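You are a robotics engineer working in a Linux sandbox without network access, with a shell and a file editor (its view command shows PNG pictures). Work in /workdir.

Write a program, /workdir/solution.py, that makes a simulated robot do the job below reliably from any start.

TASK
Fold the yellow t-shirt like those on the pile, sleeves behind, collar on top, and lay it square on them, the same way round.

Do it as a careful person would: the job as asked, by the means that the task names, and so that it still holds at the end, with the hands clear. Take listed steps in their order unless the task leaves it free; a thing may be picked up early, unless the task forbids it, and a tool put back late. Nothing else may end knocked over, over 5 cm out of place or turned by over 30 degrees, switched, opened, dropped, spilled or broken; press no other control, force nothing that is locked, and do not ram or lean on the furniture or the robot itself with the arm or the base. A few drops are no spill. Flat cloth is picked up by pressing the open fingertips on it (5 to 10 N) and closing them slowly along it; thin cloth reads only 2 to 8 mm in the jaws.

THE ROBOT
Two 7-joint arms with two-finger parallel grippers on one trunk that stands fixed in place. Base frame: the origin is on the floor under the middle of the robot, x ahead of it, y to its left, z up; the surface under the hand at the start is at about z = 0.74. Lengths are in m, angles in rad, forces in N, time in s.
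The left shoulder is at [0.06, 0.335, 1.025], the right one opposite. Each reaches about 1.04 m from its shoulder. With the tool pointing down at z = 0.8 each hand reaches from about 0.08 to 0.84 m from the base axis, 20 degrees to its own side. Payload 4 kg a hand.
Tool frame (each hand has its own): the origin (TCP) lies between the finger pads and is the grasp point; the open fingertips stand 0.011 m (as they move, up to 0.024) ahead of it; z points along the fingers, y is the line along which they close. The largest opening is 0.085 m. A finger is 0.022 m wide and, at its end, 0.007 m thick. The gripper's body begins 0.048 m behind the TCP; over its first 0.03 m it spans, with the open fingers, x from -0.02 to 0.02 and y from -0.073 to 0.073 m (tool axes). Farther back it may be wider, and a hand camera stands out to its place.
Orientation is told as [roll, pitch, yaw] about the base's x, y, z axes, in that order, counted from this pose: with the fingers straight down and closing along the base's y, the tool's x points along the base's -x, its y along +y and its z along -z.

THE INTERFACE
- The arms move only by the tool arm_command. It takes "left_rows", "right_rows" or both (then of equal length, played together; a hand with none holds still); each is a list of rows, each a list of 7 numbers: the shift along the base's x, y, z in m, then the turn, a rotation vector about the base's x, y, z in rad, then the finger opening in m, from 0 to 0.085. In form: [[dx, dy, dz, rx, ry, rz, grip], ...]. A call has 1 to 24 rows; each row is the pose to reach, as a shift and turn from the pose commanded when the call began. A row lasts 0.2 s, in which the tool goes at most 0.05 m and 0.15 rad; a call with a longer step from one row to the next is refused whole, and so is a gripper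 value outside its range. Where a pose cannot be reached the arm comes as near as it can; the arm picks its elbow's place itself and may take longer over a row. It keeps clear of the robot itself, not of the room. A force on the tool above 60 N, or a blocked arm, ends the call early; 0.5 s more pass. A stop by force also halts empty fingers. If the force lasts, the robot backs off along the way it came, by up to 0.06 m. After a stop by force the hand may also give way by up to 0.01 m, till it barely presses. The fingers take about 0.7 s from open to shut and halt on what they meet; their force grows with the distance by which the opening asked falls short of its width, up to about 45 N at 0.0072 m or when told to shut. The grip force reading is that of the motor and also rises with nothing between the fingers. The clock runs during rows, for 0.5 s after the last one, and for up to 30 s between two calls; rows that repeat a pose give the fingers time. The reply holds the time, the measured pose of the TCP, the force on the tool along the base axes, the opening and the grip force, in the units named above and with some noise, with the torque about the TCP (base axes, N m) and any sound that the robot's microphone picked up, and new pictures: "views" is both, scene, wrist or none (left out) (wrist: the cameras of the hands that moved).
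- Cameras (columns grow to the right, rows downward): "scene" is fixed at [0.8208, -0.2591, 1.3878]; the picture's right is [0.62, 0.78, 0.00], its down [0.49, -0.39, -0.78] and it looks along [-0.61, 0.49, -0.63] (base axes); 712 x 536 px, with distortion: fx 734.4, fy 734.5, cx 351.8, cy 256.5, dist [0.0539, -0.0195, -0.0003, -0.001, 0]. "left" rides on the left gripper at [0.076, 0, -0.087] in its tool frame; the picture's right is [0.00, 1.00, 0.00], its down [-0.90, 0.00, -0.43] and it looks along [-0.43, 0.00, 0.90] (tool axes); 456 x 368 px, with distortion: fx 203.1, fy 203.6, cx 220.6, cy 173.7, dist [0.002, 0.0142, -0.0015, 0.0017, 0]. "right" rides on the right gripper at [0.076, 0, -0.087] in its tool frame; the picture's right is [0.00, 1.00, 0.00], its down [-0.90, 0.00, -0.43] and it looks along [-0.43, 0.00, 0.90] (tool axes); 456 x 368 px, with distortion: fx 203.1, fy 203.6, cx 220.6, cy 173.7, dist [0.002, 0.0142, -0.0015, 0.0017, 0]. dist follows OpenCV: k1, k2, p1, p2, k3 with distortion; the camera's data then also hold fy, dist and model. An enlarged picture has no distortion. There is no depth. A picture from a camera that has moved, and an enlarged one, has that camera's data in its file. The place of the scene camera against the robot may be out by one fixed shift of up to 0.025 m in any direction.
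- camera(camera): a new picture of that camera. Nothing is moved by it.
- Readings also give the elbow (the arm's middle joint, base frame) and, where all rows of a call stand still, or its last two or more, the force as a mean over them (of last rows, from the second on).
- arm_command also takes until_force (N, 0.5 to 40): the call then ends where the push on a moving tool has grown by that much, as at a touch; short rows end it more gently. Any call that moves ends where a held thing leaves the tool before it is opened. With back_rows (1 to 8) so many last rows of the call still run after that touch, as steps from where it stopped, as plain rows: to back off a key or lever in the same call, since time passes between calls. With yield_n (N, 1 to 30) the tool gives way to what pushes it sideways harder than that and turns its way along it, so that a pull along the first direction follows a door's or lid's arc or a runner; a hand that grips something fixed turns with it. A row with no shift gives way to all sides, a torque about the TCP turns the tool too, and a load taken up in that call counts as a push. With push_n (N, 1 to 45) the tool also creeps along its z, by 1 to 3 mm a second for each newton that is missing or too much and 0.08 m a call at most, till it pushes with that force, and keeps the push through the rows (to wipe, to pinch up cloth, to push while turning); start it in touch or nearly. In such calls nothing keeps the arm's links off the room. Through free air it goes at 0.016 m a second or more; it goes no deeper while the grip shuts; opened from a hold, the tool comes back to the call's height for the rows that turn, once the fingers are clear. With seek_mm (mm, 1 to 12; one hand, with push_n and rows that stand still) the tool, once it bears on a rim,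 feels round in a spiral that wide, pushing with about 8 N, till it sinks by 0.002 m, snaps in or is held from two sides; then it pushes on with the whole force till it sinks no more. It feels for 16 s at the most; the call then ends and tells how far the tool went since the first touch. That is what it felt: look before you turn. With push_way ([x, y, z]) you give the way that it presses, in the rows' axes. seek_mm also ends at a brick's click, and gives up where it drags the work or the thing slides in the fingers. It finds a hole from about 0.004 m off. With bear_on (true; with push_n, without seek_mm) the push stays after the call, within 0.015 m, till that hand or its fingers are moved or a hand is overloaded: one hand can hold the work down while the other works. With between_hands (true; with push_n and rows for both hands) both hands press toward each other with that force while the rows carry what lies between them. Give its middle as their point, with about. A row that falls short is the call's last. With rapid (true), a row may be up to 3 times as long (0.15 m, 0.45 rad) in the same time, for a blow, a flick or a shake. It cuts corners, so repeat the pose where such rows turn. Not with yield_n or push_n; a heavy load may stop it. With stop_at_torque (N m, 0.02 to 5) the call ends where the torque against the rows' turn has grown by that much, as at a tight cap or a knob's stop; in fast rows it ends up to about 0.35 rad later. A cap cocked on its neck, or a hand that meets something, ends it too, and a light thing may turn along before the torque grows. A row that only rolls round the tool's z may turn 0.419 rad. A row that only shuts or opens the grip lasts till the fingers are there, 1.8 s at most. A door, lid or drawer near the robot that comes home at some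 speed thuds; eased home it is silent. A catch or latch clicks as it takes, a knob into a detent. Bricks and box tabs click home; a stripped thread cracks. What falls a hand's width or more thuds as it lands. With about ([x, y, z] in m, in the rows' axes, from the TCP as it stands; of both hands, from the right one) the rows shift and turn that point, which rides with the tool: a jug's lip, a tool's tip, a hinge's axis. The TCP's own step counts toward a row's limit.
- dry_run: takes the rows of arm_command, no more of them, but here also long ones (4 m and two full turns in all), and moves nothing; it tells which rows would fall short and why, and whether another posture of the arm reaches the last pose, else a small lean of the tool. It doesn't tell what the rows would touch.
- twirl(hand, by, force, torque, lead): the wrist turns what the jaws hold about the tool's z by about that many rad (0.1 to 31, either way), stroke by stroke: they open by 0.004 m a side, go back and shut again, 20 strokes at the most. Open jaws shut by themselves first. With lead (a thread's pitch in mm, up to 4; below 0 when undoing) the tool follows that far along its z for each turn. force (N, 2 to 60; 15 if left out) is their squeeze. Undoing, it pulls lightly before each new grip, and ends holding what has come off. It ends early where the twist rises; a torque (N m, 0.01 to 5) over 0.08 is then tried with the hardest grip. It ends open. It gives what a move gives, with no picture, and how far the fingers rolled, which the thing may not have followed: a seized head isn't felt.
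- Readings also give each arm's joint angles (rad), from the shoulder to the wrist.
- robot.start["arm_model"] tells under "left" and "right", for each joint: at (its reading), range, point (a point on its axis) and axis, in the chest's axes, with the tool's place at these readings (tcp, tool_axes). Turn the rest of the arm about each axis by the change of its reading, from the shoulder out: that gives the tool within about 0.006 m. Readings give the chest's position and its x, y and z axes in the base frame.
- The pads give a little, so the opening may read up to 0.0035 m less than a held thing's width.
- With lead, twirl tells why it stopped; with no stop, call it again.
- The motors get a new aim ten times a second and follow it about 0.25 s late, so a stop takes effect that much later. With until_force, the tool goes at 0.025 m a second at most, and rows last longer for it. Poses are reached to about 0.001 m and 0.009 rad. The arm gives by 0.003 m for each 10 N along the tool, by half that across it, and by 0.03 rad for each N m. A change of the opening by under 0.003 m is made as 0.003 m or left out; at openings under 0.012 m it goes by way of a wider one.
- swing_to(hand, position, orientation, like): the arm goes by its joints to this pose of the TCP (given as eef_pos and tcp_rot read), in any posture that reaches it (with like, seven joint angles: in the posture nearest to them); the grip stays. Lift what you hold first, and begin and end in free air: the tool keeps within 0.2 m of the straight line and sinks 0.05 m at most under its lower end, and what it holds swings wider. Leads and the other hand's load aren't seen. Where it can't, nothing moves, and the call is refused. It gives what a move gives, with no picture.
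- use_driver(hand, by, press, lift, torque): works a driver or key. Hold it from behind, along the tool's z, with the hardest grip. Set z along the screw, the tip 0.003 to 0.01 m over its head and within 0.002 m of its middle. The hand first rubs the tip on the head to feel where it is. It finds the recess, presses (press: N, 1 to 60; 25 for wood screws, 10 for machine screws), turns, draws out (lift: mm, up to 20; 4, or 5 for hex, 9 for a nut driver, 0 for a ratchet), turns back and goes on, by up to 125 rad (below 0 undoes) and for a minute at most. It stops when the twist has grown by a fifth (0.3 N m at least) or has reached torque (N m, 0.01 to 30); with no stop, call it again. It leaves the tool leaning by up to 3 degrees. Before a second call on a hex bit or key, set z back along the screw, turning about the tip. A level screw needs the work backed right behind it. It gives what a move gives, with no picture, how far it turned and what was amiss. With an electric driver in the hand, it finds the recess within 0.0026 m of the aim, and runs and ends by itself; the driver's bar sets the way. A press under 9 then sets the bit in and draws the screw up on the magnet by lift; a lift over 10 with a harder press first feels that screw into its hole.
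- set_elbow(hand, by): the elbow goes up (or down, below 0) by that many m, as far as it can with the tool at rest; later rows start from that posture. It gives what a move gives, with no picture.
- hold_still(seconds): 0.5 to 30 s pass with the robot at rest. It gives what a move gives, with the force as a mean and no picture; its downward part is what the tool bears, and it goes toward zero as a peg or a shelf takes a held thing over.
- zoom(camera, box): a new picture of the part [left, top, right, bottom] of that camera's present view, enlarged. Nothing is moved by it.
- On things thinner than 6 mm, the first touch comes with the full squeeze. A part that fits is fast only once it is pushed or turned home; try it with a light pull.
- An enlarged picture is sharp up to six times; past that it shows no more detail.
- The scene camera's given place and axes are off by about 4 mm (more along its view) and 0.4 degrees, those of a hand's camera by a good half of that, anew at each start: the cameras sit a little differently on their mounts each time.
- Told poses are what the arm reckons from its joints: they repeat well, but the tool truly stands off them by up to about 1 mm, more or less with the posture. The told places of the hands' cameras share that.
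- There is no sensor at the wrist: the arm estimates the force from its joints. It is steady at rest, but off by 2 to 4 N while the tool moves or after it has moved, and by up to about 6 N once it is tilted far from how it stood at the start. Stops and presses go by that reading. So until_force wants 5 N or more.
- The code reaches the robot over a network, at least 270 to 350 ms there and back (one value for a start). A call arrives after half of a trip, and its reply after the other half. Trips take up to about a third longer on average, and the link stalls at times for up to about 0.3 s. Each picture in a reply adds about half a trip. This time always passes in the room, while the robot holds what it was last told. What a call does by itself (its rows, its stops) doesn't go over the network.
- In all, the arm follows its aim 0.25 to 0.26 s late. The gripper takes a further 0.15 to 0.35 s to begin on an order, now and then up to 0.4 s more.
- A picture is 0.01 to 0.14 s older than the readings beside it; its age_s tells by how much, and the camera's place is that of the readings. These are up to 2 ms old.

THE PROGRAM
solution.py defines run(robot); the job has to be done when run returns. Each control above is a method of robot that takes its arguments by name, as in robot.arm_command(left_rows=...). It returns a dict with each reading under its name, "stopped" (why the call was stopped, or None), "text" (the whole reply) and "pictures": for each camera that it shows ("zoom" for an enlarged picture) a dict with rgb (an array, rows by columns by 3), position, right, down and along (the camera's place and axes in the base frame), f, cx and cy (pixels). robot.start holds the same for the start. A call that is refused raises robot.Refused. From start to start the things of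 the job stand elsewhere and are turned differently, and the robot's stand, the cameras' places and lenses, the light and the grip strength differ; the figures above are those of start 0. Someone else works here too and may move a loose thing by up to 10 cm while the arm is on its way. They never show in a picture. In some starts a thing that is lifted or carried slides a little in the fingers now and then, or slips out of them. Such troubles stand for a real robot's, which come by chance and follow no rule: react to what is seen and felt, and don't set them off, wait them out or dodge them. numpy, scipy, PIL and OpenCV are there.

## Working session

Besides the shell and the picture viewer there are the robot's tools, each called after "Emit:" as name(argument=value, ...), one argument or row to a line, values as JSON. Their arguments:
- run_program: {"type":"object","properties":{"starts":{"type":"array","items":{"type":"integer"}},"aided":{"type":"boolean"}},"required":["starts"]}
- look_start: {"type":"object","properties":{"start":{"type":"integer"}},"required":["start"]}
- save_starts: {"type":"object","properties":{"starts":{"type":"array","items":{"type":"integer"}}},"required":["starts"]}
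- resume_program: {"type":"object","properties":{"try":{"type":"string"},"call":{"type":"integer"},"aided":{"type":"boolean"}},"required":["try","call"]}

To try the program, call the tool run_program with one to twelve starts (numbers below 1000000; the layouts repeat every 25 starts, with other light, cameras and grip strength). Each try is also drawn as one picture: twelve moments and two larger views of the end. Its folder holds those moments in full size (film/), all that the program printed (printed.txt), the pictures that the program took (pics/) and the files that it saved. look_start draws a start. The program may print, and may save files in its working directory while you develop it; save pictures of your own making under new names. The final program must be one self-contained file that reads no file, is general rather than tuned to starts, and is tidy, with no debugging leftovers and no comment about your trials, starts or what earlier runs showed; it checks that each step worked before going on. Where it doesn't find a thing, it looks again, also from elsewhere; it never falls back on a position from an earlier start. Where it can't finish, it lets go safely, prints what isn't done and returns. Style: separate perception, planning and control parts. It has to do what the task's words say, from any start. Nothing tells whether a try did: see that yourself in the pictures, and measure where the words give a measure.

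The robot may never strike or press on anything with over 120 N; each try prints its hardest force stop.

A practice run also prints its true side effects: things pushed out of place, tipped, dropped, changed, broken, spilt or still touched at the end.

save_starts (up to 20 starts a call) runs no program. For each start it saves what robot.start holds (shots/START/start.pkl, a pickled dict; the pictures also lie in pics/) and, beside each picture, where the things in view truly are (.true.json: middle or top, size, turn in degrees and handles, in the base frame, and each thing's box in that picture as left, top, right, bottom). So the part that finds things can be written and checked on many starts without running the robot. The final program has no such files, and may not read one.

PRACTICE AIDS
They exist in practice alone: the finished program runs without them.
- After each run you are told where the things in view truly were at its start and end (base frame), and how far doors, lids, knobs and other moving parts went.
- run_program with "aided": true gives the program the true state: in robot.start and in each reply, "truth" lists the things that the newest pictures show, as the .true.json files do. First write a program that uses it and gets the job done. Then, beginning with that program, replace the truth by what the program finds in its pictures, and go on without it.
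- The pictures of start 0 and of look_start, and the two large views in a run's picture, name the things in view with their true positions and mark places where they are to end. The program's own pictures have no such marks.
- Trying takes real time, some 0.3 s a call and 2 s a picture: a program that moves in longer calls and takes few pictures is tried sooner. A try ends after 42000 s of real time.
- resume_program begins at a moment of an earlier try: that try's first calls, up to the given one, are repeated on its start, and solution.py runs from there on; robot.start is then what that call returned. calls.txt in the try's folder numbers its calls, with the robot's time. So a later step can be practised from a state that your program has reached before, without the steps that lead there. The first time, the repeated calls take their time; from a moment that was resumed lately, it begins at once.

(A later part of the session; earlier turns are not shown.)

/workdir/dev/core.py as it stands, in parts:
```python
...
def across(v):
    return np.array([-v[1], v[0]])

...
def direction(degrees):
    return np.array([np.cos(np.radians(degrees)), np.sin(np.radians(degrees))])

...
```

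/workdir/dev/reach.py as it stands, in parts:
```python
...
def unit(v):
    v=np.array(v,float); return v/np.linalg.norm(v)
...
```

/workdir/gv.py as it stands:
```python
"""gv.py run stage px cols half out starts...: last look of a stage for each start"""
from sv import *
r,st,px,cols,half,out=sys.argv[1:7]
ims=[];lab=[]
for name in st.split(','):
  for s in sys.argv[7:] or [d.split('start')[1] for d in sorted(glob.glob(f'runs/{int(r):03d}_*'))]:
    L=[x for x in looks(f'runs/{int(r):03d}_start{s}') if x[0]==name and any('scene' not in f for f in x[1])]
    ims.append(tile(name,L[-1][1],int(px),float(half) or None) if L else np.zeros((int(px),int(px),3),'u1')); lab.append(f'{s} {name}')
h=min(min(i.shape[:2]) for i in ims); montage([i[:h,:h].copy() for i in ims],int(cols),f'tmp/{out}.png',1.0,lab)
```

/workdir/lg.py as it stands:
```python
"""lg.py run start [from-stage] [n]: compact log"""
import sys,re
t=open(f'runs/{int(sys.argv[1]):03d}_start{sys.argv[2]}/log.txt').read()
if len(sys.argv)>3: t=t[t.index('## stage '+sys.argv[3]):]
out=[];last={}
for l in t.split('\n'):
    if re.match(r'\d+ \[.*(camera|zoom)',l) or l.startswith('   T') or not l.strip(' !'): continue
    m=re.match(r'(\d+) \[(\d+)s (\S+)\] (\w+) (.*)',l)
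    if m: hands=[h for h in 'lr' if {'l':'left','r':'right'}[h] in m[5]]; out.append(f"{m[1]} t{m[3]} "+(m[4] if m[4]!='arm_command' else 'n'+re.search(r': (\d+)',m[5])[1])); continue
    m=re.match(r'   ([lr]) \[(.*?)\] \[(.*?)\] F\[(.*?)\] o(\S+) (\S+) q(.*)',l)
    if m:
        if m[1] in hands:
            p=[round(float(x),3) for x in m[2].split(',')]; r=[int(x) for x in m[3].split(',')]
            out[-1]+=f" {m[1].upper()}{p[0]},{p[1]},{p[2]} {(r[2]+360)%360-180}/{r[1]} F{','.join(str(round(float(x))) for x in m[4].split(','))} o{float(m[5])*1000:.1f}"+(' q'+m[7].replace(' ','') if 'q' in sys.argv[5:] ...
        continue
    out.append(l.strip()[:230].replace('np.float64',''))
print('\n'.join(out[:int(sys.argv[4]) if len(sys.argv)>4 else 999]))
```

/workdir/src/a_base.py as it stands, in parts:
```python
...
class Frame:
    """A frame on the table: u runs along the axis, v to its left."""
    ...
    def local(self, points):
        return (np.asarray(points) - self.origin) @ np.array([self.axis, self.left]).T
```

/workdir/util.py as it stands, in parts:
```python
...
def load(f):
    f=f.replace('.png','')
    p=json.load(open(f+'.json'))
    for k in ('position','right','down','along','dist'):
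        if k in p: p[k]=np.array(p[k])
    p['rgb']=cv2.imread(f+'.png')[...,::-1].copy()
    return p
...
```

```bash
cd /workdir && python - <<'E'
import pickle,glob,re,numpy as np
calls=pickle.load(open('runs/027_start913/calls.pkl','rb'))
c=[c for c in calls if c[4]=='laid' and c[0]=='camera'][0]
for t in c[2]['truth']: print(t)
for r in range(18,28):
  for d in sorted(glob.glob(f'runs/{r:03d}_*')):
    try: t=open(d+'/log.txt').read()
    except: continue
    fl=re.findall(r'## flanks (\[.*?\]) (\S+) (\S+)',t)
    if r>=23: print(d[5:],' | '.join(' '.join('%3d'%(1000*x) for x in eval(f[0])[::2]+eval(f[0])[-1:])+' w'+f[2] for f in fl[:3]))
E
```

```text
{'name': 'yellow t-shirt', 'centre': [0.493, -0.625, 0.794], 'corners': [[0.351, -0.587, 0.802], [0.461, -0.769, 0.793], [0.639, -0.634, 0.796], [0.551, -0.478, 0.797]], 'top_z': 0.819, 'own_corners': [[0.555, -0.512, 0.79], [0.594, -0.618, 0.789], [0.499, -0.716, 0.79], [0.437, -0.555, 0.793]], 'lies_open': 0.28, 'neck': [0.599, -0.56, 0.783]}
{'name': 'folded yellow t-shirt', 'centre': [0.493, -0.601, 0.771], 'size': [0.215, 0.244, 0.021], 'yaw': -58.0, 'tilt': 0, 'foot_top_z': [0.761, 0.781]}
{'name': 'folded yellow t-shirt', 'centre': [0.5, -0.606, 0.75], 'size': [0.215, 0.244, 0.021], 'yaw': -61.0, 'tilt': 0, 'foot_top_z': [0.738, 0.762]}
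023_start600   1  -5  -4  -4  -1   1 w0.273 |  -8  -8  -5   0   2   3 w0.211
023_start603  24  14   8   7   5   3 w0.283 |   1  -3   1   2   5   6 w0.217
023_start604  -3  -4  -2  -1  -1   1 w0.29 |  12   6   2   0  -5  -6 w0.194
023_start605  17  12  14  12   7  -9 w0.253 |   9   3  -3   0   9  12 w0.227
023_start606  16   8   6   5   3   2 w0.289 |  -1  -3   2   4   4   4 w0.216
023_start608  17   7   4   3   2   2 w0.28 |   5   4   4   4   3   3 w0.213
023_start610   2  -7  -6  -3   0   1 w0.282 |  -3  -2   1   2   2   3 w0.208
023_start614  27  12   7   6   3   3 w0.285 |   7   3   4   3   2   1 w0.209
023_start617  25  18  15  11   4   2 w0.285 |   2   4   3   2   3   3 w0.215
023_start621  17  14   9   6   2   2 w0.286 |   7   7   8   8   2   0 w0.208
023_start623   4   0   0   1   1   2 w0.277 |   8   9   7   6   5   0 w0.211
023_start624  10   8   4   2  -1   1 w0.282 |   0   0   1   2  -1  -2 w0.203
024_start700 -15 -17 -12 -11  -2   2 w0.29 | -31 -33 -20 -13  -6  -4 w0.197
024_start703 -10 -14 -11   0   1   1 w0.286 |  -8  -7  -2   0  -1   0 w0.207
024_start704  14   5   2   3   4   3 w0.295 |  -4  -8  -6  -4   0   1 w0.207
024_start705  -9 -11  -7  -2   2   2 w0.278 |   9   4   4   3   1   0 w0.204
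024_start706 -11 -12  -6  -1   1   1 w0.281 |  -4  -5  -3  -2   2   1 w0.209
024_start708   1  -7  -4   0   2   2 w0.28 | -18 -20 -15  -8   0   1 w0.206
024_start710 -15   3 -11  -6   0   2 w0.295 | -10 -17 -15  -5   1   1 w0.209
024_start714  -1  -7  -4  -1   2   2 w0.285 | -11 -12 -11  -6  -2  -1 w0.204
024_start717   5   3   3   5   4   3 w0.296 |  -2  -6  -6  -2   0   1 w0.205
024_start721   4  -7  -5   1   3   2 w0.282 |  -7  -9  -8  -4  -2  -2 w0.199
024_start723 -17 -37 -35 -29  -8   2 w0.297 |   4  12   2   4   0  -2 w0.202
024_start724  19   6   5   3   2   2 w0.281 |  -4  -4  -2   0   1   2 w0.207
025_start800 
025_start803 
025_start804 -36 -25 -16  -7   0   1 w0.275 | -22 -16  -9  -5  -2   1 w0.201
025_start805 
025_start806 
025_start808 
025_start810 
025_start814 -29 -32 -20  -8   0   1 w0.258 | -30 -21 -12  -3  26  44 w0.249 | -30 -23 -13  -4   3   7 w0.217
025_start817 -30 -19 -11  -2   2   2 w0.277 | -28 -18  -7  -4   1   4 w0.21
025_start821 
025_start823 -51 -44 -28 -16  -5   3 w0.267
025_start824 
026_start0 
026_start1 
026_start2 
026_start3 
026_start4 
026_start5 
026_start6 
026_start7 
027_start901   8   3   2   3   1   2 w0.277 | -10 -12  -6  -3   0  -1 w0.204
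027_start902   2  -4  -6  -6  -5   1 w0.283 | -10  -3   1   5   5   5 w0.211
027_start904   3  -4  -5  -4   0   2 w0.293 |  -6  -3  -3  -3  -3  -3 w0.198
027_start905  -3  -8  -5  -4   0   1 w0.278 |  13   9   0  -2  -2   0 w0.203
027_start907   1  -6  -5  -3  -2   1 w0.281 | -16 -17 -13  -6   0   0 w0.202
027_start912  15   3   0  -1   2   3 w0.284 |  -4  -1  -6  -3   2   3 w0.209
027_start913  -8  -8  -5  -1   1   2 w0.284 |  -5  -6  -5  -3  -1  -1 w0.203
027_start916   8   0  -1  -1   0   1 w0.285 | -16 -17 -14  -9  -4  -3 w0.197
027_start917  17   7   3   1   0   2 w0.283 | -40 -37 -37 -22  -4  -1 w0.201
027_start918  19   4   2   3   2   2 w0.289 |  -4  -7  -2   0   0   0 w0.207
027_start919   2   0   0  -1  -1   1 w0.28 |   7   1   1   1   1  -1 w0.204
027_start922  -2  -7  -6  -1   0   1 w0.283 | -10  -4  -2  -4  -2  -2 w0.2
```

```bash
cd /workdir && cat runs/027_start913/printed.txt | tail -30; python gv.py 27 laid 400 4 0.17 b
```

```text
fl -0.008 0.002; fl -0.006 -0.001; packet 0.224 0.2 0.929 0.009 2.479 [0.066, 0.004]; laid [-0.0, -0.012] 5.0 0.032; packet 0.234 0.217 0.896 0.008 2.262 [0.065, -0.019]; laid [-0.001, 0.0] 1.0 0.013; packet 0.234 0.218 0.901 0.007 2.147 [0.065, -0.018]; 
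```

```bash
cd /workdir && ls old; grep -n -A24 "^def plan_side_fold" runs/023_start600/solution.py; grep -n "BASE\|^PLAN" runs/023_start600/solution.py runs/024_start700/solution.py runs/025_start804/solution.py
```

```text
src_011
src_015
src_017
src_019
src_021
src_024
src_025
474:def plan_side_fold(shirt, same, half):
475-    """Fold what stands out on one side over a line half the folded width from the middle."""
476-    frame, side = shirt.frame, SIDE[same]
477-    grips, spots = {}, {}
478-    for hand, (xy, grip) in side_grips(shirt, same, 0.022).items():
479-        u, v = frame.local(xy)
480-        line = half + (0.003 if hand == same else V['line'])
481-        if side * v > line + 0.02:
482-            gathered = grip[6] / 4 * abs(direction(grip[3]) @ frame.axis)
483-            grips[hand], spots[hand] = grip, frame.point(u, side * (2 * line + gathered) - v)
484-    path = []
485-    for share, rise in ((0.08, 0.45), (0.28, 0.9), (0.5, 1.0), (0.72, 0.85), (0.92, 0.3), (1.0, 0.0)):
486-        path.append({'step': 0.04})
487-        for hand, grip in grips.items():
488-            start, end = fingertips(grip), at(spots[hand], TABLE_Z + 0.022)
489-            tips = start + share * (end - start)
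490-            path[-1][hand] = holding(hand, tips[:2], tips[2] + rise * max(distance(start, end) / 4, 0.02), grip[3], tilt_of(grip))
491-    return Plan(grips, path, spots)
492-
493-
494-def plan_turning_over(shirt, site):
495-    """Lift a flat shirt by its left side and lay it down toward the right, like a page."""
496-    grips = {hand: grip for hand, (_, grip) in side_grips(shirt, 'left', 0.045).items()}
497-
498-    def both(y, z):
runs/023_start600/solution.py:1254:BASE=dict(carry=0.05,deep=0.003,slack=0.006,release=(0.010,0.010,0.035,0.04,45),bite=0.04,short=0.004,tilt=30,line=0.018,sweep=(0.025,0.045,0))
runs/023_start600/solution.py:1255:PLAN={0:dict(hem=.125), 8:dict(hem=.11,line=.015), 17:dict(hem=.14), 21:dict(hem=.125,sweep=(0.018,0.04,0),line=.021),
runs/023_start600/solution.py:1261:    V.clear(); V.update(BASE,**PLAN.get(sid,PLAN[0]))
runs/024_start700/solution.py:1291:BASE=dict(carry=0.05,deep=0.003,slack=0.006,release=(0.010,0.010,0.035,0.04,45),bite=0.04,short=0.004,line=0.014,sweep=(0.025,0.045,0),
runs/024_start700/solution.py:1293:PLAN={0:{}, 8:dict(shake=1), 17:dict(sv=.11), 21:dict(across=1), 23:dict(across=1,shake=1,off=.082), 24:dict(sv=.11,shake=1,off=.082),
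runs/024_start700/solution.py:1298:    V.clear(); V.update(BASE,**PLAN.get(sid,PLAN[0]))
runs/025_start804/solution.py:1271:BASE=dict(carry=0.05,roll=0,slack=0.006,release=(0.010,0.010,0.035,0.04,45),bite=0.04,short=0.010,line=0.013,sweep=(0.023,0.045,0),
runs/025_start804/solution.py:1274:PLAN={0:{}, 8:B, 17:dict(reverse=0,wipe=0.012), 21:{}, 23:dict(reverse=0,wipe=0.008,**B), 24:{},
runs/025_start804/solution.py:1279:    V.clear(); V.update(BASE,**PLAN.get(sid,PLAN[0]))
```

View /workdir/tmp/b.png

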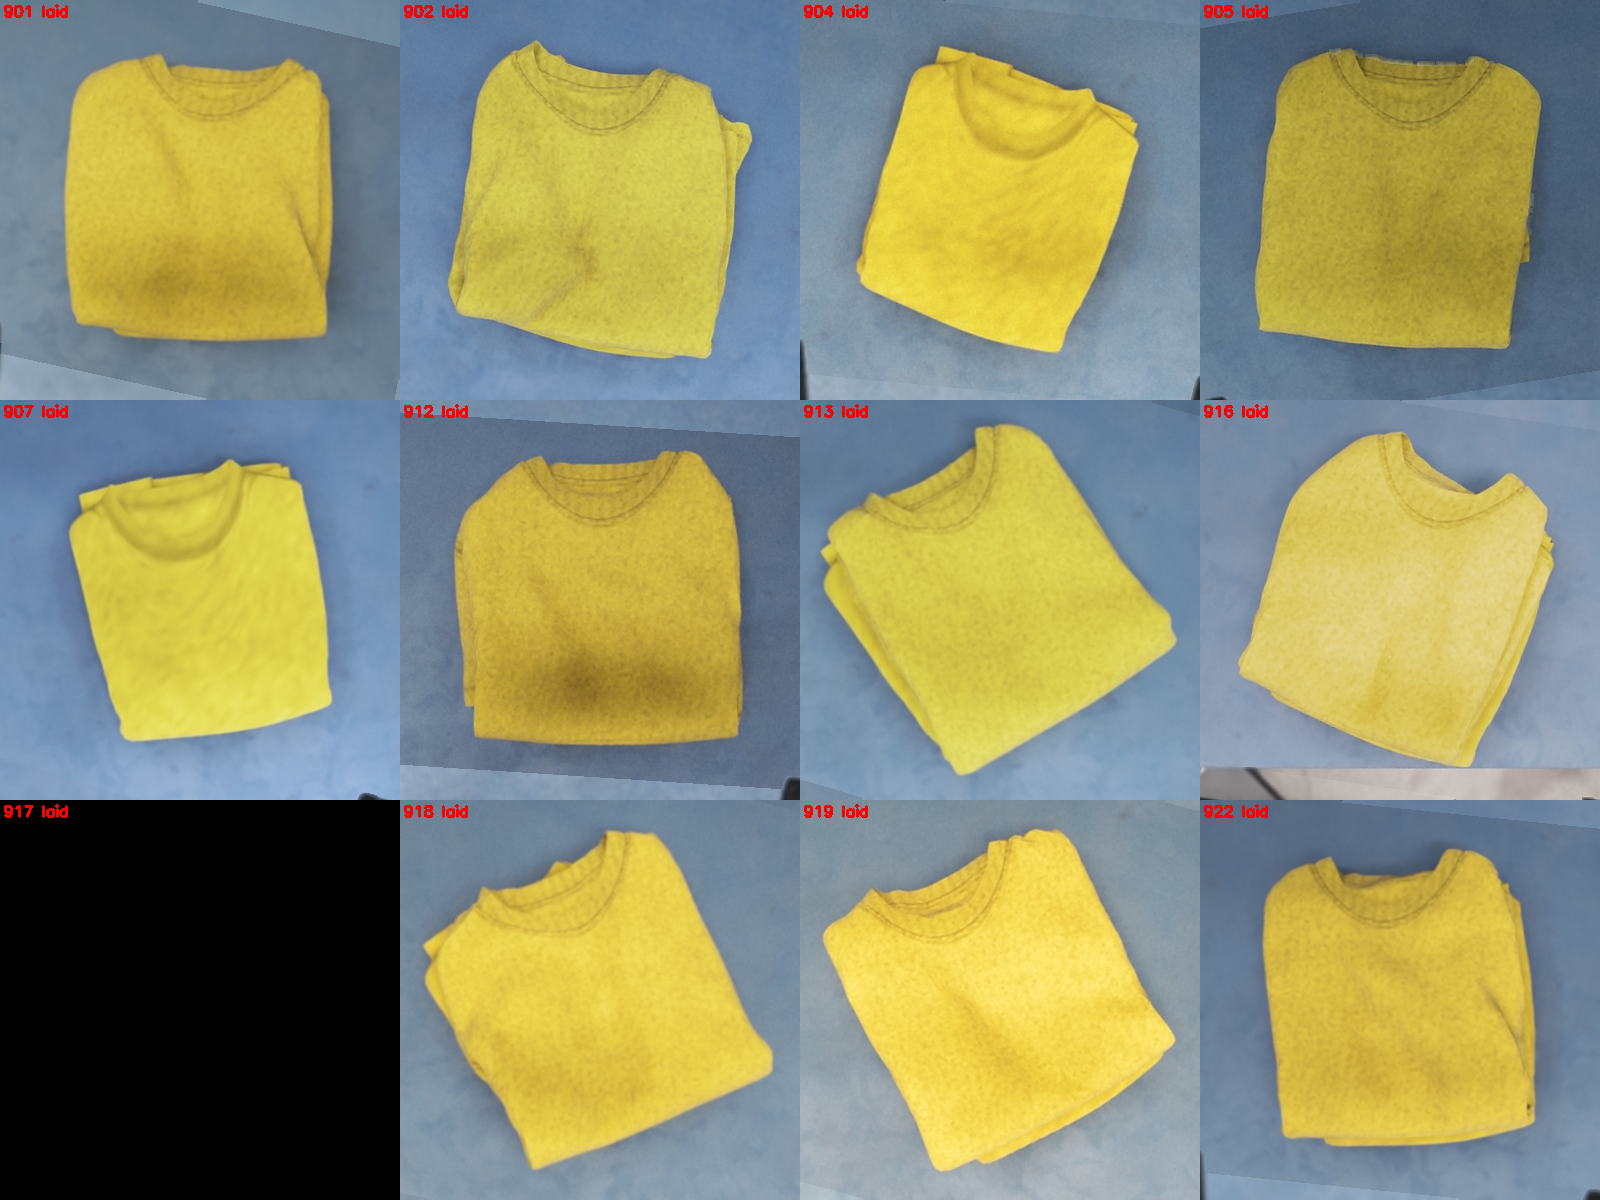

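```bash
cd /workdir && python lg.py 27 912 folded 60 | cut -c1-200; python lg.py 27 913 folded 70 | cut -c1-200 | tail -42
```

```text
## stage folded
## unwind right [0.098, 1.192, -0.723, 0.658, -2.3, -0.836, 0.99]
100 t228.2 n14 R0.462,-0.194,0.967 19/30 F-1,2,-2 o35.2
101 t236.5 swing_to R0.465,-0.193,0.998 20/15 F0,1,0 o35.2
102 t239.7 n12 L0.613,0.169,1.239 0/19 F2,2,0 o85.3 R0.614,-0.172,1.239 -1/19 F-1,1,0 o85.3
## cut 0
## collar 2.18 [-0.061, -0.011]
## packet 0.226 0.224 0.906 0.011 2.18 [0.052, -0.011]
## stage pile
109 t246.2 n9 L0.416,0.42,1.17 0/12 F0,0,1 o85.3 R0.591,-0.552,1.139 -10/24 F-1,-1,0 o85.3
## push [0.706, -0.692, 0.761, -95.0, -2.092, -23.909, 0.085] [-0.042, 0.158]
112 t250.5 n11 R0.702,-0.716,0.934 -97/30 F0,0,0 o85.3
113 t255.3 n16 R0.661,-0.561,0.763 -95/-6 F-1,1,-1 o85.3
114 t257.7 n4 R0.661,-0.559,0.912 -95/-6 F-2,0,0 o85.3
## stage pile
115 t261.1 n12 L0.416,0.42,1.17 0/12 F1,0,1 o85.3 R0.547,-0.403,1.138 -4/24 F-1,0,-1 o85.3
## push [0.779, -0.45, 0.758, -1.0, 5.999, -0.105, 0.085] [-0.025, 0.008]
118 t265.6 n8 R0.802,-0.451,0.934 0/16 F-1,2,-2 o85.3
119 t269.0 n9 R0.775,-0.443,0.761 -1/6 F-1,-1,0 o85.3
120 t270.7 n4 R0.773,-0.442,0.912 -1/10 F0,-1,-1 o85.3
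## stage pile
121 t273.9 n8 L0.415,0.421,1.169 0/12 F-1,2,2 o85.3 R0.53,-0.402,1.137 -4/24 F0,0,0 o85.3
## stage hover
## grips [0.851, 0.093, 0.76, -46.319, 33.151, -34.713, 0.068] [0.859, -0.075, 0.761, 61.81, 21.258, 39.662, 0.068]
124 t280.4 n14 L0.851,0.092,0.86 -47/48 F1,2,2 o70.0 R0.858,-0.076,0.863 63/47 F1,2,-1 o69.3
## moved 0 225
## moved 0 255
127 t284.1 n5 L0.851,0.093,0.764 -46/48 F2,3,6 o68.0 R0.86,-0.075,0.766 62/45 F0,0,7 o68.5
## press {'left': 3.9, 'right': 7.7}
128 t285.6 n1 L0.852,0.093,0.763 -46/48 F1,3,9 o68.5 R0.861,-0.074,0.765 62/45 F0,1,9 o69.3
## press {'left': 6.7, 'right': 10.3}
129 t286.7 n1 L0.852,0.093,0.763 -46/48 F0,4,11 o68.8 R0.861,-0.074,0.765 62/45 F0,1,11 o69.5
130 t290.1 n1 L0.852,0.087,0.768 -47/49 F-4,-2,14 o6.7 R0.859,-0.07,0.77 62/46 F-6,4,14 o8.5
131 t292.6 n8 L0.673,0.091,1.019 -46/48 F3,-3,-2 o6.5 R0.683,-0.085,1.016 62/45 F0,5,-1 o7.5
132 t293.6 n1 L0.675,0.089,1.034 -47/48 F1,-1,-1 o6.5 R0.684,-0.085,1.035 62/45 F1,6,-2 o7.3
## stage lifted
136 t300.7 n24 L0.646,-0.336,0.836 -46/48 F-2,-2,1 o6.5 R0.658,-0.507,0.833 62/45 F-1,5,1 o7.5
137 t302.0 n2 L0.662,-0.337,0.817 -46/48 F-1,0,1 o6.5 R0.671,-0.504,0.82 62/45 F-1,3,0 o7.5
138 t307.0 n14 L0.7,-0.299,0.926 -46/48 F1,1,1 o42.5 R0.712,-0.541,0.926 62/45 F0,2,1 o42.5
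## stage laid
139 t311.5 n18 L0.416,0.42,1.169 0/12 F0,1,2 o85.3 R0.525,-0.407,1.138 -4/24 F1,0,-1 o84.8
## laid [0.003, 0.004] 0.0 0.021
## packet 0.232 0.231 0.897 0.008 2.315 [0.068, -0.003]
## stage hover
## grips [0.697, -0.337, 0.81, -60.0, 24.0, -41.569, 0.032] [0.707, -0.466, 0.811, -79.0, -2.29, 11.78, 0.032]
142 t318.4 n19 L0.697,-0.337,0.91 -60/52 F0,2,0 o32.0 R0.706,-0.465,0.912 -79/-11 F0,0,1 o31.5
145 t321.2 n5 L0.698,-0.337,0.811 -60/48 F0,2,3 o32.0 R0.708,-0.467,0.815 -79/-12 F-2,0,6 o32.0
## press {'left': 3.6, 'right': 5.8}
146 t327.0 n1 L0.698,-0.338,0.812 -61/48 F-1,1,3 o7.3 R0.708,-0.467,0.814 -79/-12 F-3,1,5 o0.0
## empty right
147 t328.9 n5 R0.7,-0.462,0.849 -79/-12 F0,-2,2 o32.0
148 t330.4 n3 R0.701,-0.462,0.815 -79/-12 F-1,-1,4 o32.5
## press {'right': 1.8}
149 t331.4 n1 R0.701,-0.462,0.814 -79/-12 F-1,0,8 o32.8
## press {'right': 5.8}
150 t332.8 n1 R0.702,-0.462,0.814 -79/-12 F-2,0,10 o4.7
151 t338.5 n20 L0.844,0.068,1.295 -81/64 F2,4,0 o6.5 R0.842,-0.064,1.292 -69/-18 F1,2,-1 o3.5
## stage hang
153 t345.7 n9 L0.89,0.069,1.295 -81/64 F2,1,0 o6.5 R0.898,-0.065,1.291 -69/-18 F1,4,-1 o3.5
! left hand out of reach, approached as far as the arm can: row 1 (row 1: joint 4 at its end (1 is at the shoulder); short by 0.013 m and 0.0 rad)
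130 t286.1 n1 L0.801,0.031,0.771 -73/49 F-6,-1,9 o7.2 R0.793,-0.122,0.771 67/46 F-1,2,11 o6.0
131 t288.5 n8 L0.629,0.045,1.03 -73/47 F-1,-1,-2 o6.3 R0.62,-0.124,1.032 66/44 F-1,1,2 o4.8
## stage lifted
135 t295.7 n24 L0.384,-0.572,0.946 -46/67 F-3,1,0 o6.3 R0.462,-0.709,0.958 92/9 F-1,0,3 o4.8
136 t298.2 n8 L0.515,-0.505,0.818 -51/57 F-1,-2,1 o6.3 R0.589,-0.633,0.82 99/9 F-2,-2,6 o4.8
137 t302.1 n14 L0.53,-0.457,0.919 -51/56 F-4,0,-2 o38.4 R0.634,-0.643,0.924 99/7 F1,-2,0 o38.4
## stage laid
## unwind left [0.878, 1.176, -0.62, 0.873, -1.597, -0.492, 1.984]
138 t304.0 n4 L0.465,-0.356,0.97 -59/30 F1,1,-2 o38.4
139 t314.5 swing_to L0.465,-0.355,0.997 -60/29 F-2,0,-1 o38.4
140 t319.5 n17 L0.416,0.379,1.17 0/12 F-2,0,-1 o85.2 R0.408,-0.583,1.137 -16/24 F0,1,2 o85.2
## laid [-0.0, -0.012] 5.0 0.032
## packet 0.234 0.217 0.896 0.008 2.262 [0.065, -0.019]
## pat right [0.456, -0.592, 0.804, -81.507, 11.076, -74.178, 0.04]
143 t322.5 n1 L0.416,0.381,1.17 0/12 F-1,-1,0 o85.2
144 t328.0 n13 R0.456,-0.592,0.855 -83/75 F1,-1,-4 o39.9
145 t330.2 n2 R0.457,-0.592,0.82 -80/75 F1,0,-4 o39.9
! right hand out of reach, approached as far as the arm can: row 2 (row 2: joint 6, 7 at its end (1 is at the shoulder); short by 0.017 m and 0.0 rad)
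146 t331.5 n1 R0.458,-0.592,0.813 -78/75 F2,-1,-3 o39.9
! right hand out of reach, approached as far as the arm can: row 1 (row 1: joint 6, 7 at its end (1 is at the shoulder); short by 0.009 m and 0.0 rad)
## touch 0.009 0.8
147 t332.9 n3 R0.455,-0.593,0.904 -82/75 F2,-1,-5 o39.9
## pat right [0.498, -0.671, 0.804, -86.2, 4.97, -74.835, 0.04]
148 t335.4 n4 R0.498,-0.67,0.854 -86/75 F2,0,-4 o39.9
149 t338.1 n2 R0.498,-0.67,0.819 -86/74 F1,-1,-3 o39.9
! stopped in row 2 (right hand): the force on the tool changed by as much as was asked; the commanded pose now lies on the row's line, as far along as the tool got
## touch 0.015 1.7
150 t339.5 n3 R0.497,-0.67,0.902 -86/76 F1,-1,-6 o39.9
## push [0.463, -0.472, 0.76, -61.0, 10.181, -18.367, 0.085] [0.023, -0.147]
151 t342.1 n8 R0.451,-0.45,0.935 -61/21 F1,0,0 o85.2
152 t346.1 n15 R0.477,-0.602,0.764 -61/21 F2,0,-1 o85.2
153 t348.5 n4 R0.477,-0.602,0.913 -61/21 F0,-2,0 o85.2
## stage back
154 t350.8 n6 L0.416,0.38,1.17 0/12 F1,0,1 o85.2 R0.433,-0.72,1.138 -21/24 F1,0,0 o85.2
## stage patted
## unwind right [-1.665, 0.782, -1.702, 1.293, 0.883, 1.442, -0.162]
157 t354.4 n7 R0.46,-0.447,0.968 -16/30 F1,0,1 o85.2
158 t358.6 swing_to R0.466,-0.449,0.999 -16/15 F1,1,1 o85.2
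159 t361.5 n7 L0.416,0.38,1.17 0/12 F0,1,0 o85.2 R0.436,-0.721,1.139 -21/24 F1,-1,0 o85.2
## laid [-0.001, 0.0] 1.0 0.013
## packet 0.234 0.218 0.901 0.007 2.147 [0.065, -0.018]
162 t365.7 n6 L0.416,0.38,1.17 0/12 F2,0,0 o85.2 R0.416,-0.462,1.169 0/12 F-1,-1,2 o85.2
```

```bash
cd /workdir && cat > lp.py <<'E'
"""hands against packet and pile"""
import glob,pickle,sys,numpy as np,solution as S
from scipy.spatial.transform import Rotation as R
def tips(st,h):
    A=R.from_euler('xyz',st[h+'_tcp_rot']).as_matrix()@np.diag([-1.,1,-1]); return np.array(st[h+'_eef_pos'])+.02*A[:,2]
m=lambda x:np.round(np.array(x)*1000).astype(int).tolist()
def quad(C,F):
    L=F.local(np.array(C)[:,:2]); return np.array([L[np.argmax(L@w)] for w in ((-1,1),(-1,-1),(1,1),(1,-1))])
rows=[]
for r in sys.argv[1:]:
  for d in sorted(glob.glob(f'runs/{int(r):03d}_*')):
    calls=pickle.load(open(d+'/calls.pkl','rb')); P=None
    k=[i for i,c in enumerate(calls) if c[4]=='lifted' and c[0]=='arm_command']
    if not k: continue
    for c in calls[:k[0]]:
        ps=[t for t in c[2].get('truth') or [] if t['name'].startswith('folded')]
        if ps and c[0]=='camera': P=max(ps,key=lambda t:t['centre'][2])
        s=[t for t in c[2].get('truth') or [] if t['name']=='yellow t-shirt']
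        if s and c[4]=='folded' and c[0]=='camera': T=s[0]
        if s and c[4]=='lifted': H=s[0]
    F=S.Frame(P['centre'][:2],S.direction(P['yaw']+90))
    q=quad(T['corners'],S.Frame((0,0),(1,0))); G=S.Frame((q[0]+q[1])/2,-S.across(q[0]-q[1]))
    A=[i for i in range(k[0]) if calls[i][0]=='arm_command']
    j=max(b for a,b in zip(A,A[1:]) if calls[a][2]['left_opening']>.03>calls[b][2]['left_opening'])
    pin=np.array([G.local(tips(calls[j][2],h)[:2]) for h in S.HANDS])
    h=S.unit(pin[0]-pin[1]); pred=-pin.mean(0)@h
    last=[i for i in k if calls[i][2]['left_opening']<.015][-1]
    dn=np.array([F.local(tips(calls[last][2],h)[:2]) for h in S.HANDS])
    E=next(s for c in calls[last:] if c[4]=='laid' for s in c[2].get('truth') or [] if s['name']=='yellow t-shirt')
    e=quad(E['corners'],F); hm=np.mean([tips(calls[A[-1]][2],h) for h in S.HANDS],0)
    print(d[-3:],'h%3.0f'%F.heading,'pinch',m(pin),'pred',m(pred),'hang',m(np.array(H['centre'])-hm),'down',m(dn),'near',m(e[:2].mean(0)),'rel',m(e[:2].mean(0)[1]-dn.mean(0)[1]),'far',m(e[2:].mean(0)),'rel',m(e[2:].mean(0)[1]-dn.mean(0)[1]),'skew',m(e[0,0]-e[1,0]))
E
python lp.py 27
```

```text
901 h  3 pinch [[194, 74], [203, -60]] pred 7 hang [-10, 18, -90] down [[74, 62], [77, -72]] near [-102, 16] rel 21 far [107, 3] rel 8 skew 20
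902 h-12 pinch [[213, 63], [195, -74]] pred -21 hang [-18, 8, -86] down [[83, 67], [68, -76]] near [-103, -9] rel -4 far [99, -4] rel 1 skew -2
904 h-23 pinch [[195, 69], [196, -53]] pred -7 hang [-26, -6, -72] down [[58, 65], [61, -67]] near [-119, 3] rel 4 far [90, 13] rel 14 skew 14
905 h -5 pinch [[204, 56], [200, -77]] pred 3 hang [-29, 6, -78] down [[75, 64], [77, -76]] near [-117, 1] rel 8 far [101, -4] rel 2 skew -2
907 h 16 pinch [[198, 58], [198, -59]] pred 2 hang [-11, 4, -90] down [[76, 57], [75, -62]] near [-106, 6] rel 9 far [109, -10] rel -7 skew 6
912 h  3 pinch [[194, 67], [195, -66]] pred 1 hang [-21, 6, -71] down [[61, 63], [58, -81]] near [-107, 4] rel 12 far [98, 10] rel 19 skew 9
913 h 32 pinch [[200, 48], [189, -78]] pred -2 hang [-8, 3, -90] down [[72, 53], [66, -76]] near [-115, -19] rel -8 far [110, -16] rel -5 skew 3
916 h-19 pinch [[196, 65], [190, -56]] pred -14 hang [-21, 12, -73] down [[68, 57], [63, -73]] near [-101, 17] rel 25 far [120, 2] rel 10 skew 13
918 h 30 pinch [[196, 71], [197, -66]] pred -1 hang [-9, 4, -91] down [[75, 60], [66, -85]] near [-114, -6] rel 6 far [98, -27] rel -15 skew 26
919 h 32 pinch [[194, 66], [190, -72]] pred -3 hang [-12, 7, -76] down [[68, 63], [63, -82]] near [-92, 11] rel 20 far [114, -6] rel 3 skew 10
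922 h  7 pinch [[196, 63], [196, -56]] pred -3 hang [-14, 2, -77] down [[67, 64], [62, -66]] near [-97, 17] rel 18 far [105, 9] rel 10 skew 7
```

```bash
cd /workdir && for d in runs/027_*; do echo "${d: -3} $(grep -E '^## (laid|packet)' $d/log.txt | head -5 | cut -c4- | tr '\n' '|')"; done; cat mock.py | head -120
```

```text
901 packet 0.229 0.208 0.933 0.006 1.551 [0.05, -0.008]|laid [0.004, 0.012] -2.0 0.02|packet 0.225 0.218 0.917 0.008 1.119 [0.066, -0.007]|
902 packet 0.235 0.219 0.936 0.003 2.477 [0.051, 0.006]|laid [0.005, -0.0] 3.0 0.017|packet 0.23 0.223 0.884 0.009 2.104 [0.062, 0.018]|
904 packet 0.224 0.204 0.929 0.007 2.402 [0.063, -0.0]|laid [-0.008, -0.004] 2.0 0.019|packet 0.235 0.222 0.881 0.009 1.929 [0.069, 0.005]|
905 packet 0.229 0.204 0.913 0.007 2.548 [0.055, -0.009]|laid [-0.002, 0.001] 0.0 0.01|packet 0.234 0.217 0.905 0.007 1.781 [0.067, -0.004]|
907 packet 0.227 0.197 0.897 0.013 2.447 [0.056, -0.008]|laid [0.005, -0.01] 1.0 0.03|packet 0.229 0.222 0.874 0.01 1.919 [0.06, 0.003]|
912 packet 0.226 0.224 0.906 0.011 2.18 [0.052, -0.011]|laid [0.003, 0.004] 0.0 0.021|packet 0.232 0.231 0.897 0.008 2.315 [0.068, -0.003]|
913 packet 0.224 0.2 0.929 0.009 2.479 [0.066, 0.004]|laid [-0.0, -0.012] 5.0 0.032|packet 0.234 0.217 0.896 0.008 2.262 [0.065, -0.019]|laid [-0.001, 0.0] 1.0 0.013|packet 0.234 0.218 0.901 0.007 2.147 [0.065, -0.018]|
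916 packet 0.228 0.206 0.921 0.008 2.076 [0.055, -0.012]|laid [0.006, 0.01] 1.0 0.022|packet 0.235 0.216 0.859 0.011 2.6 [0.069, 0.0]|laid [0.0, 0.0] 0.0 0.014|packet 0.234 0.213 0.875 0.009 2.525 [0.066, 0.002]|
917 
918 packet 0.23 0.214 0.936 0.004 2.468 [0.047, -0.01]|laid [-0.004, -0.011] -2.0 0.023|packet 0.228 0.224 0.879 0.008 1.895 [0.06, -0.02]|laid [-0.0, 0.0] 0.0 0.014|packet 0.229 0.223 0.882 0.008 1.713 [0.059, -0.019]|
919 packet 0.23 0.216 0.929 0.007 2.588 [0.066, -0.001]|laid [0.007, 0.003] -3.0 0.025|packet 0.235 0.222 0.896 0.011 1.955 [0.065, 0.002]|laid [0.0, 0.0] 0.0 0.015|packet 0.235 0.221 0.899 0.011 2.121 [0.064, 0.002]|
922 packet 0.228 0.206 0.955 0.002 1.745 [0.049, -0.007]|laid [0.007, 0.012] 0.0 0.02|packet 0.232 0.216 0.89 0.008 2.541 [0.068, 0.004]|
"""Kinematics-free stand-in for the robot: checks row limits; cameras draw ideal stage outlines."""
import pickle,json,sys,numpy as np,copy,cv2,os
from scipy.spatial.transform import Rotation as Rot
import solution as S
D=np.diag([-1.,1,-1])
BODY=[(.02,.02),(0,.055),(.04,.155),(.10,.243),(.2,.2),(.19,.172),(.48,.175)]
def sym(h): return np.array(h+[(u,-v) for u,v in h[::-1]])
class Mock:
    class Refused(Exception): pass
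    def __init__(s,i):
        st=pickle.load(open(f'/workdir/shots/{i}/start.pkl','rb'))
        if 'pictures' not in st: st['pictures']={c:st.pop(c) for c in ('scene','left','right')}
        st['truth']=json.load(open(f'/workdir/shots/{i}/pics/000_left.true.json'))['things']
        s.start=st; s.st=copy.copy(st); s.i=i; s.shuts=0
        (s.heap,(_,s.front,s.left)),=[(k,v) for k,v in S.IDS.items() if v[0]==i]
        s.pile=PILES.get(i,(0.55,s.left-0.85,10)); s.last=None; s.pile0=s.pile
    def arm_command(s,left_rows=None,right_rows=None,views='none',rapid=False,until_force=None,**o):
        st=copy.copy(s.st); n=0
        if S.LAST.get('push') is not None: s.pile=(*(np.array(s.pile[:2])+S.LAST.pop('push')[1]),s.pile[2])
        for h,rows in (('left',left_rows),('right',right_rows)):
            if not rows: continue
            r=np.array([[0]*7]+rows); n=len(rows); assert n<=24
            k=3 if rapid else 1
            assert np.linalg.norm(np.diff(r[:,:3],axis=0),axis=1).max()<=0.05*k+1e-9,'step'
            Q=Rot.from_rotvec(r[:,3:6]); assert (Q[1:]*Q[:-1].inv()).magnitude().max()<=(0.15*k if r[:,:5].any() else 0.419)+1e-9,'turn'
            assert r[:,6].min()>=0 and r[:,6].max()<=0.085
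            if until_force: r=r*(0.3 if left_rows and right_rows else 0.545)
            st[h+'_eef_pos']=np.round(np.array(st[h+'_eef_pos'])+r[-1,:3],4).tolist()
            st[h+'_tcp_rot']=(Q[-1]*Rot.from_euler('xyz',st[h+'_tcp_rot'])).as_euler('xyz').tolist()
            st[h+'_opening']=max(r[-1,6],0.004); st[h+'_wrist_force']=[0,0,8.0*(st[h+'_eef_pos'][2]<0.82)]
        st['clock']=round(st['clock']+0.2*n+0.9,1); st['text']=''; st['stopped']=None; s.st=st; return st
    def swing_to(s,hand,position,orientation,like=None):
        st=copy.copy(s.st); st[hand+'_eef_pos']=np.round(position,3).tolist(); st[hand+'_tcp_rot']=orientation; st['text']=''; s.st=st; return st
    def hold_still(s,seconds): return s.st
    def dry_run(s,**k): return {**s.st,"text":""}
    def shape(s):
        stage=S.note.__self__.stage
        y=float(np.clip(0,max(s.pile0[1]+0.42,s.left-0.5),s.left-0.28)); xh=np.clip(0.83,s.front+0.52,s.front+0.64)
        if stage=='opened' and s.st['clock']>150: stage='spread'
        if stage in('survey','heap'): return np.array([[.11*np.cos(a)+.03*np.sin(a),.12*np.sin(a)] for a in np.arange(0,6.28,.3)])+s.heap
        if stage=='hover': return s.prev
        if stage=='opened' and S.V.get('reverse'): return (sym([(0,.2),(.12,.175),(.33,.175)])*-1)+[max(s.front,.235)+.5,y]
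        if stage=='lifted': return s.prev
        if stage=='opened': return sym([(0,.2),(.12,.175),(.33,.175)])+[max(s.front,.235)+.05,y]
        if stage in('spread','freed'): return sym(BODY)+[xh-.48,y]
        if stage=='side': return np.vstack([[(.02,.02),(0,.055),(.025,.105),(.48,.105)],sym(BODY)[len(BODY):]])+[xh-.48,y]
        if stage.startswith('strip'): return sym([(.02,.02),(0,.055),(.025,.105),(.48,.105)])+[xh-.48,y]
        if stage=='pile' and s.st['clock']<60: return s.prev
        if stage in('folded','swept','pile','pushed'): return sym([(0,.105),(.23,.105)])+[xh-.23,y]
        return np.zeros((3,2))
    def camera(s,camera):
        if camera=='scene': return s.st
        p=dict(s.start['pictures'][camera]); R=Rot.from_euler('xyz',s.st[camera+'_tcp_rot']).as_matrix()@D
        p.update(position=np.array(s.st[camera+'_eef_pos'])+R@[.076,0,-.087],right=R@[0,1,0],down=R@[-.902,0,-.431],along=R@[-.431,0,.902]); p.pop('dist',0)
        im=np.full((368,456,3),140,'u1'); F=S.Frame(s.pile[:2],S.direction(s.pile[2]))
        s.prev=s.shape()
        for poly,z,c in ((np.array([[s.front,s.left],[s.front+.7,s.left],[s.front+.7,s.left-1.2],[s.front,s.left-1.2]]),.74,(90,120,170)),(s.shape(),.745,(220,190,40)),(np.array([F.point(a*.115,b*.105) for a,b in((1,1),(1,-1),(-1,-1),(-1,1))]),.777,(220,190,40))):
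            u,v,_=S.project(p,np.c_[poly,np.full(len(poly),z)]); cv2.fillPoly(im,[np.clip(np.c_[u,v],-9e3,9e3).astype('i4')],c)
        def U(F,z):
            t=np.linspace(-1,1,30); P=np.array([[*F.point(-0.07+0.06*abs(a)**2.2,0.058*a),z] for a in t]); u,v,_=S.project(p,P)
            cv2.polylines(im,[np.clip(np.c_[u,v]*16,-9e4,9e4).astype('i4')],False,(150,130,20),1,cv2.LINE_AA,4)
        U(S.Frame(F.point(.115,0),F.axis),.777)
        if len(s.prev)==4 and abs(np.ptp(s.prev[:,0])-.23)<.01: U(S.Frame([s.prev[:,0].max(),s.prev[:,1].mean()],[1,0]),.755)
        im=np.clip(im+np.random.normal(0,3,im.shape[:2])[...,None],0,255).astype('u1')
        p['rgb']=im; s.last=p; return {**s.st,'pictures':{camera:p}}
    def zoom(s,camera,box): return {**s.st,'pictures':{'zoom':s.camera(camera)['pictures'][camera]}}
PILES={8:(.39,-.535,5),21:(.39,-.58,-3),0:(.51,-.395,21),1:(.52,-.7,2),2:(.43,-.615,-15),3:(.497,-.83,-10),5:(.68,-.14,-7),6:(.64,-.655,2),7:(.54,-.655,13),9:(.49,-.725,-2),10:(.417,-.588,30),11:(.46,-.655,10),12:(.68,-.57,-4),13:(.52,-.745,29),15:(.527,-.616,15),16:(.66,-.67,-30),18:(.625,-.685,26),19:(.555,-.69,28),20:(.565,-.583,-10),22:(.656,-.55,3),23:(.592,-.526,26),24:(.57,-.505,0)}
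if __name__=='__main__':
    os.chdir('/workdir/tmp')
    for i in sys.argv[1:]:
        m=Mock(int(i)); S.run(m); print(' clock',m.st['clock']); os.system(f'cp log.txt mock{i}.txt')
```

```bash
cd /workdir && python - <<'E'
import pickle,glob
for s in (913,916,918,919):
    calls=pickle.load(open(f'runs/027_start{s}/calls.pkl','rb')); seen=set()
    for c in calls:
        if c[0]=='camera' and c[4] in('strip','strip2','folded','laid','back','patted') and c[4] not in seen:
            t=[t for t in c[2].get('truth') or [] if t['name']=='yellow t-shirt']
            if t: seen.add(c[4]); print(s,c[4],t[0]['top_z'],t[0]['centre'][2],end=' | ')
    print()
E
grep -h "## touch" runs/027_start91[3689]/log.txt | tr '\n' ' '; ls runs/027_start913/film; cat runs/027_start913/printed.txt | wc
```

```text
913 strip 0.775 0.747 | 913 strip2 0.774 0.747 | 913 folded 0.782 0.753 | 913 laid 0.819 0.794 | 913 back 0.818 0.794 | 913 patted 0.818 0.794 | 
916 strip 0.774 0.748 | 916 strip2 0.769 0.747 | 916 folded 0.778 0.754 | 916 laid 0.83 0.796 | 916 back 0.826 0.795 | 916 patted 0.826 0.795 | 
918 strip 0.774 0.747 | 918 strip2 0.771 0.747 | 918 folded 0.781 0.753 | 918 laid 0.826 0.795 | 918 back 0.82 0.794 | 918 patted 0.82 0.794 | 
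919 strip 0.774 0.747 | 919 strip2 0.771 0.747 | 919 folded 0.778 0.753 | 919 laid 0.826 0.795 | 919 back 0.819 0.794 | 919 patted 0.819 0.794 | 
## touch 0.04 2.0 ## touch 0.011 3.3 ## touch 0.012 -1.6 ## touch 0.009 0.8 ## touch 0.015 1.7 ## touch 0.041 0.6 ## touch 0.009 1.6 ## touch 0.012 2.4 ## touch 0.013 2.0 ## touch 0.01 0.0 ## touch 0.039 0.2 ## touch 0.014 2.2 ## touch 0.012 1.8 ## touch 0.001 3.5 ## touch 0.016 3.9 ## touch 0.04 1.5 ## touch 0.011 0.4 ## touch 0.011 0.9 ## touch 0.0 0.9 ## touch 0.01 0.1 00_0s.png
01_21s.png
02_43s.png
03_66s.png
04_91s.png
05_110s.png
06_143s.png
07_174s.png
08_208s.png
09_246s.png
10_314s.png
11_366s.png
      0      40     255
```

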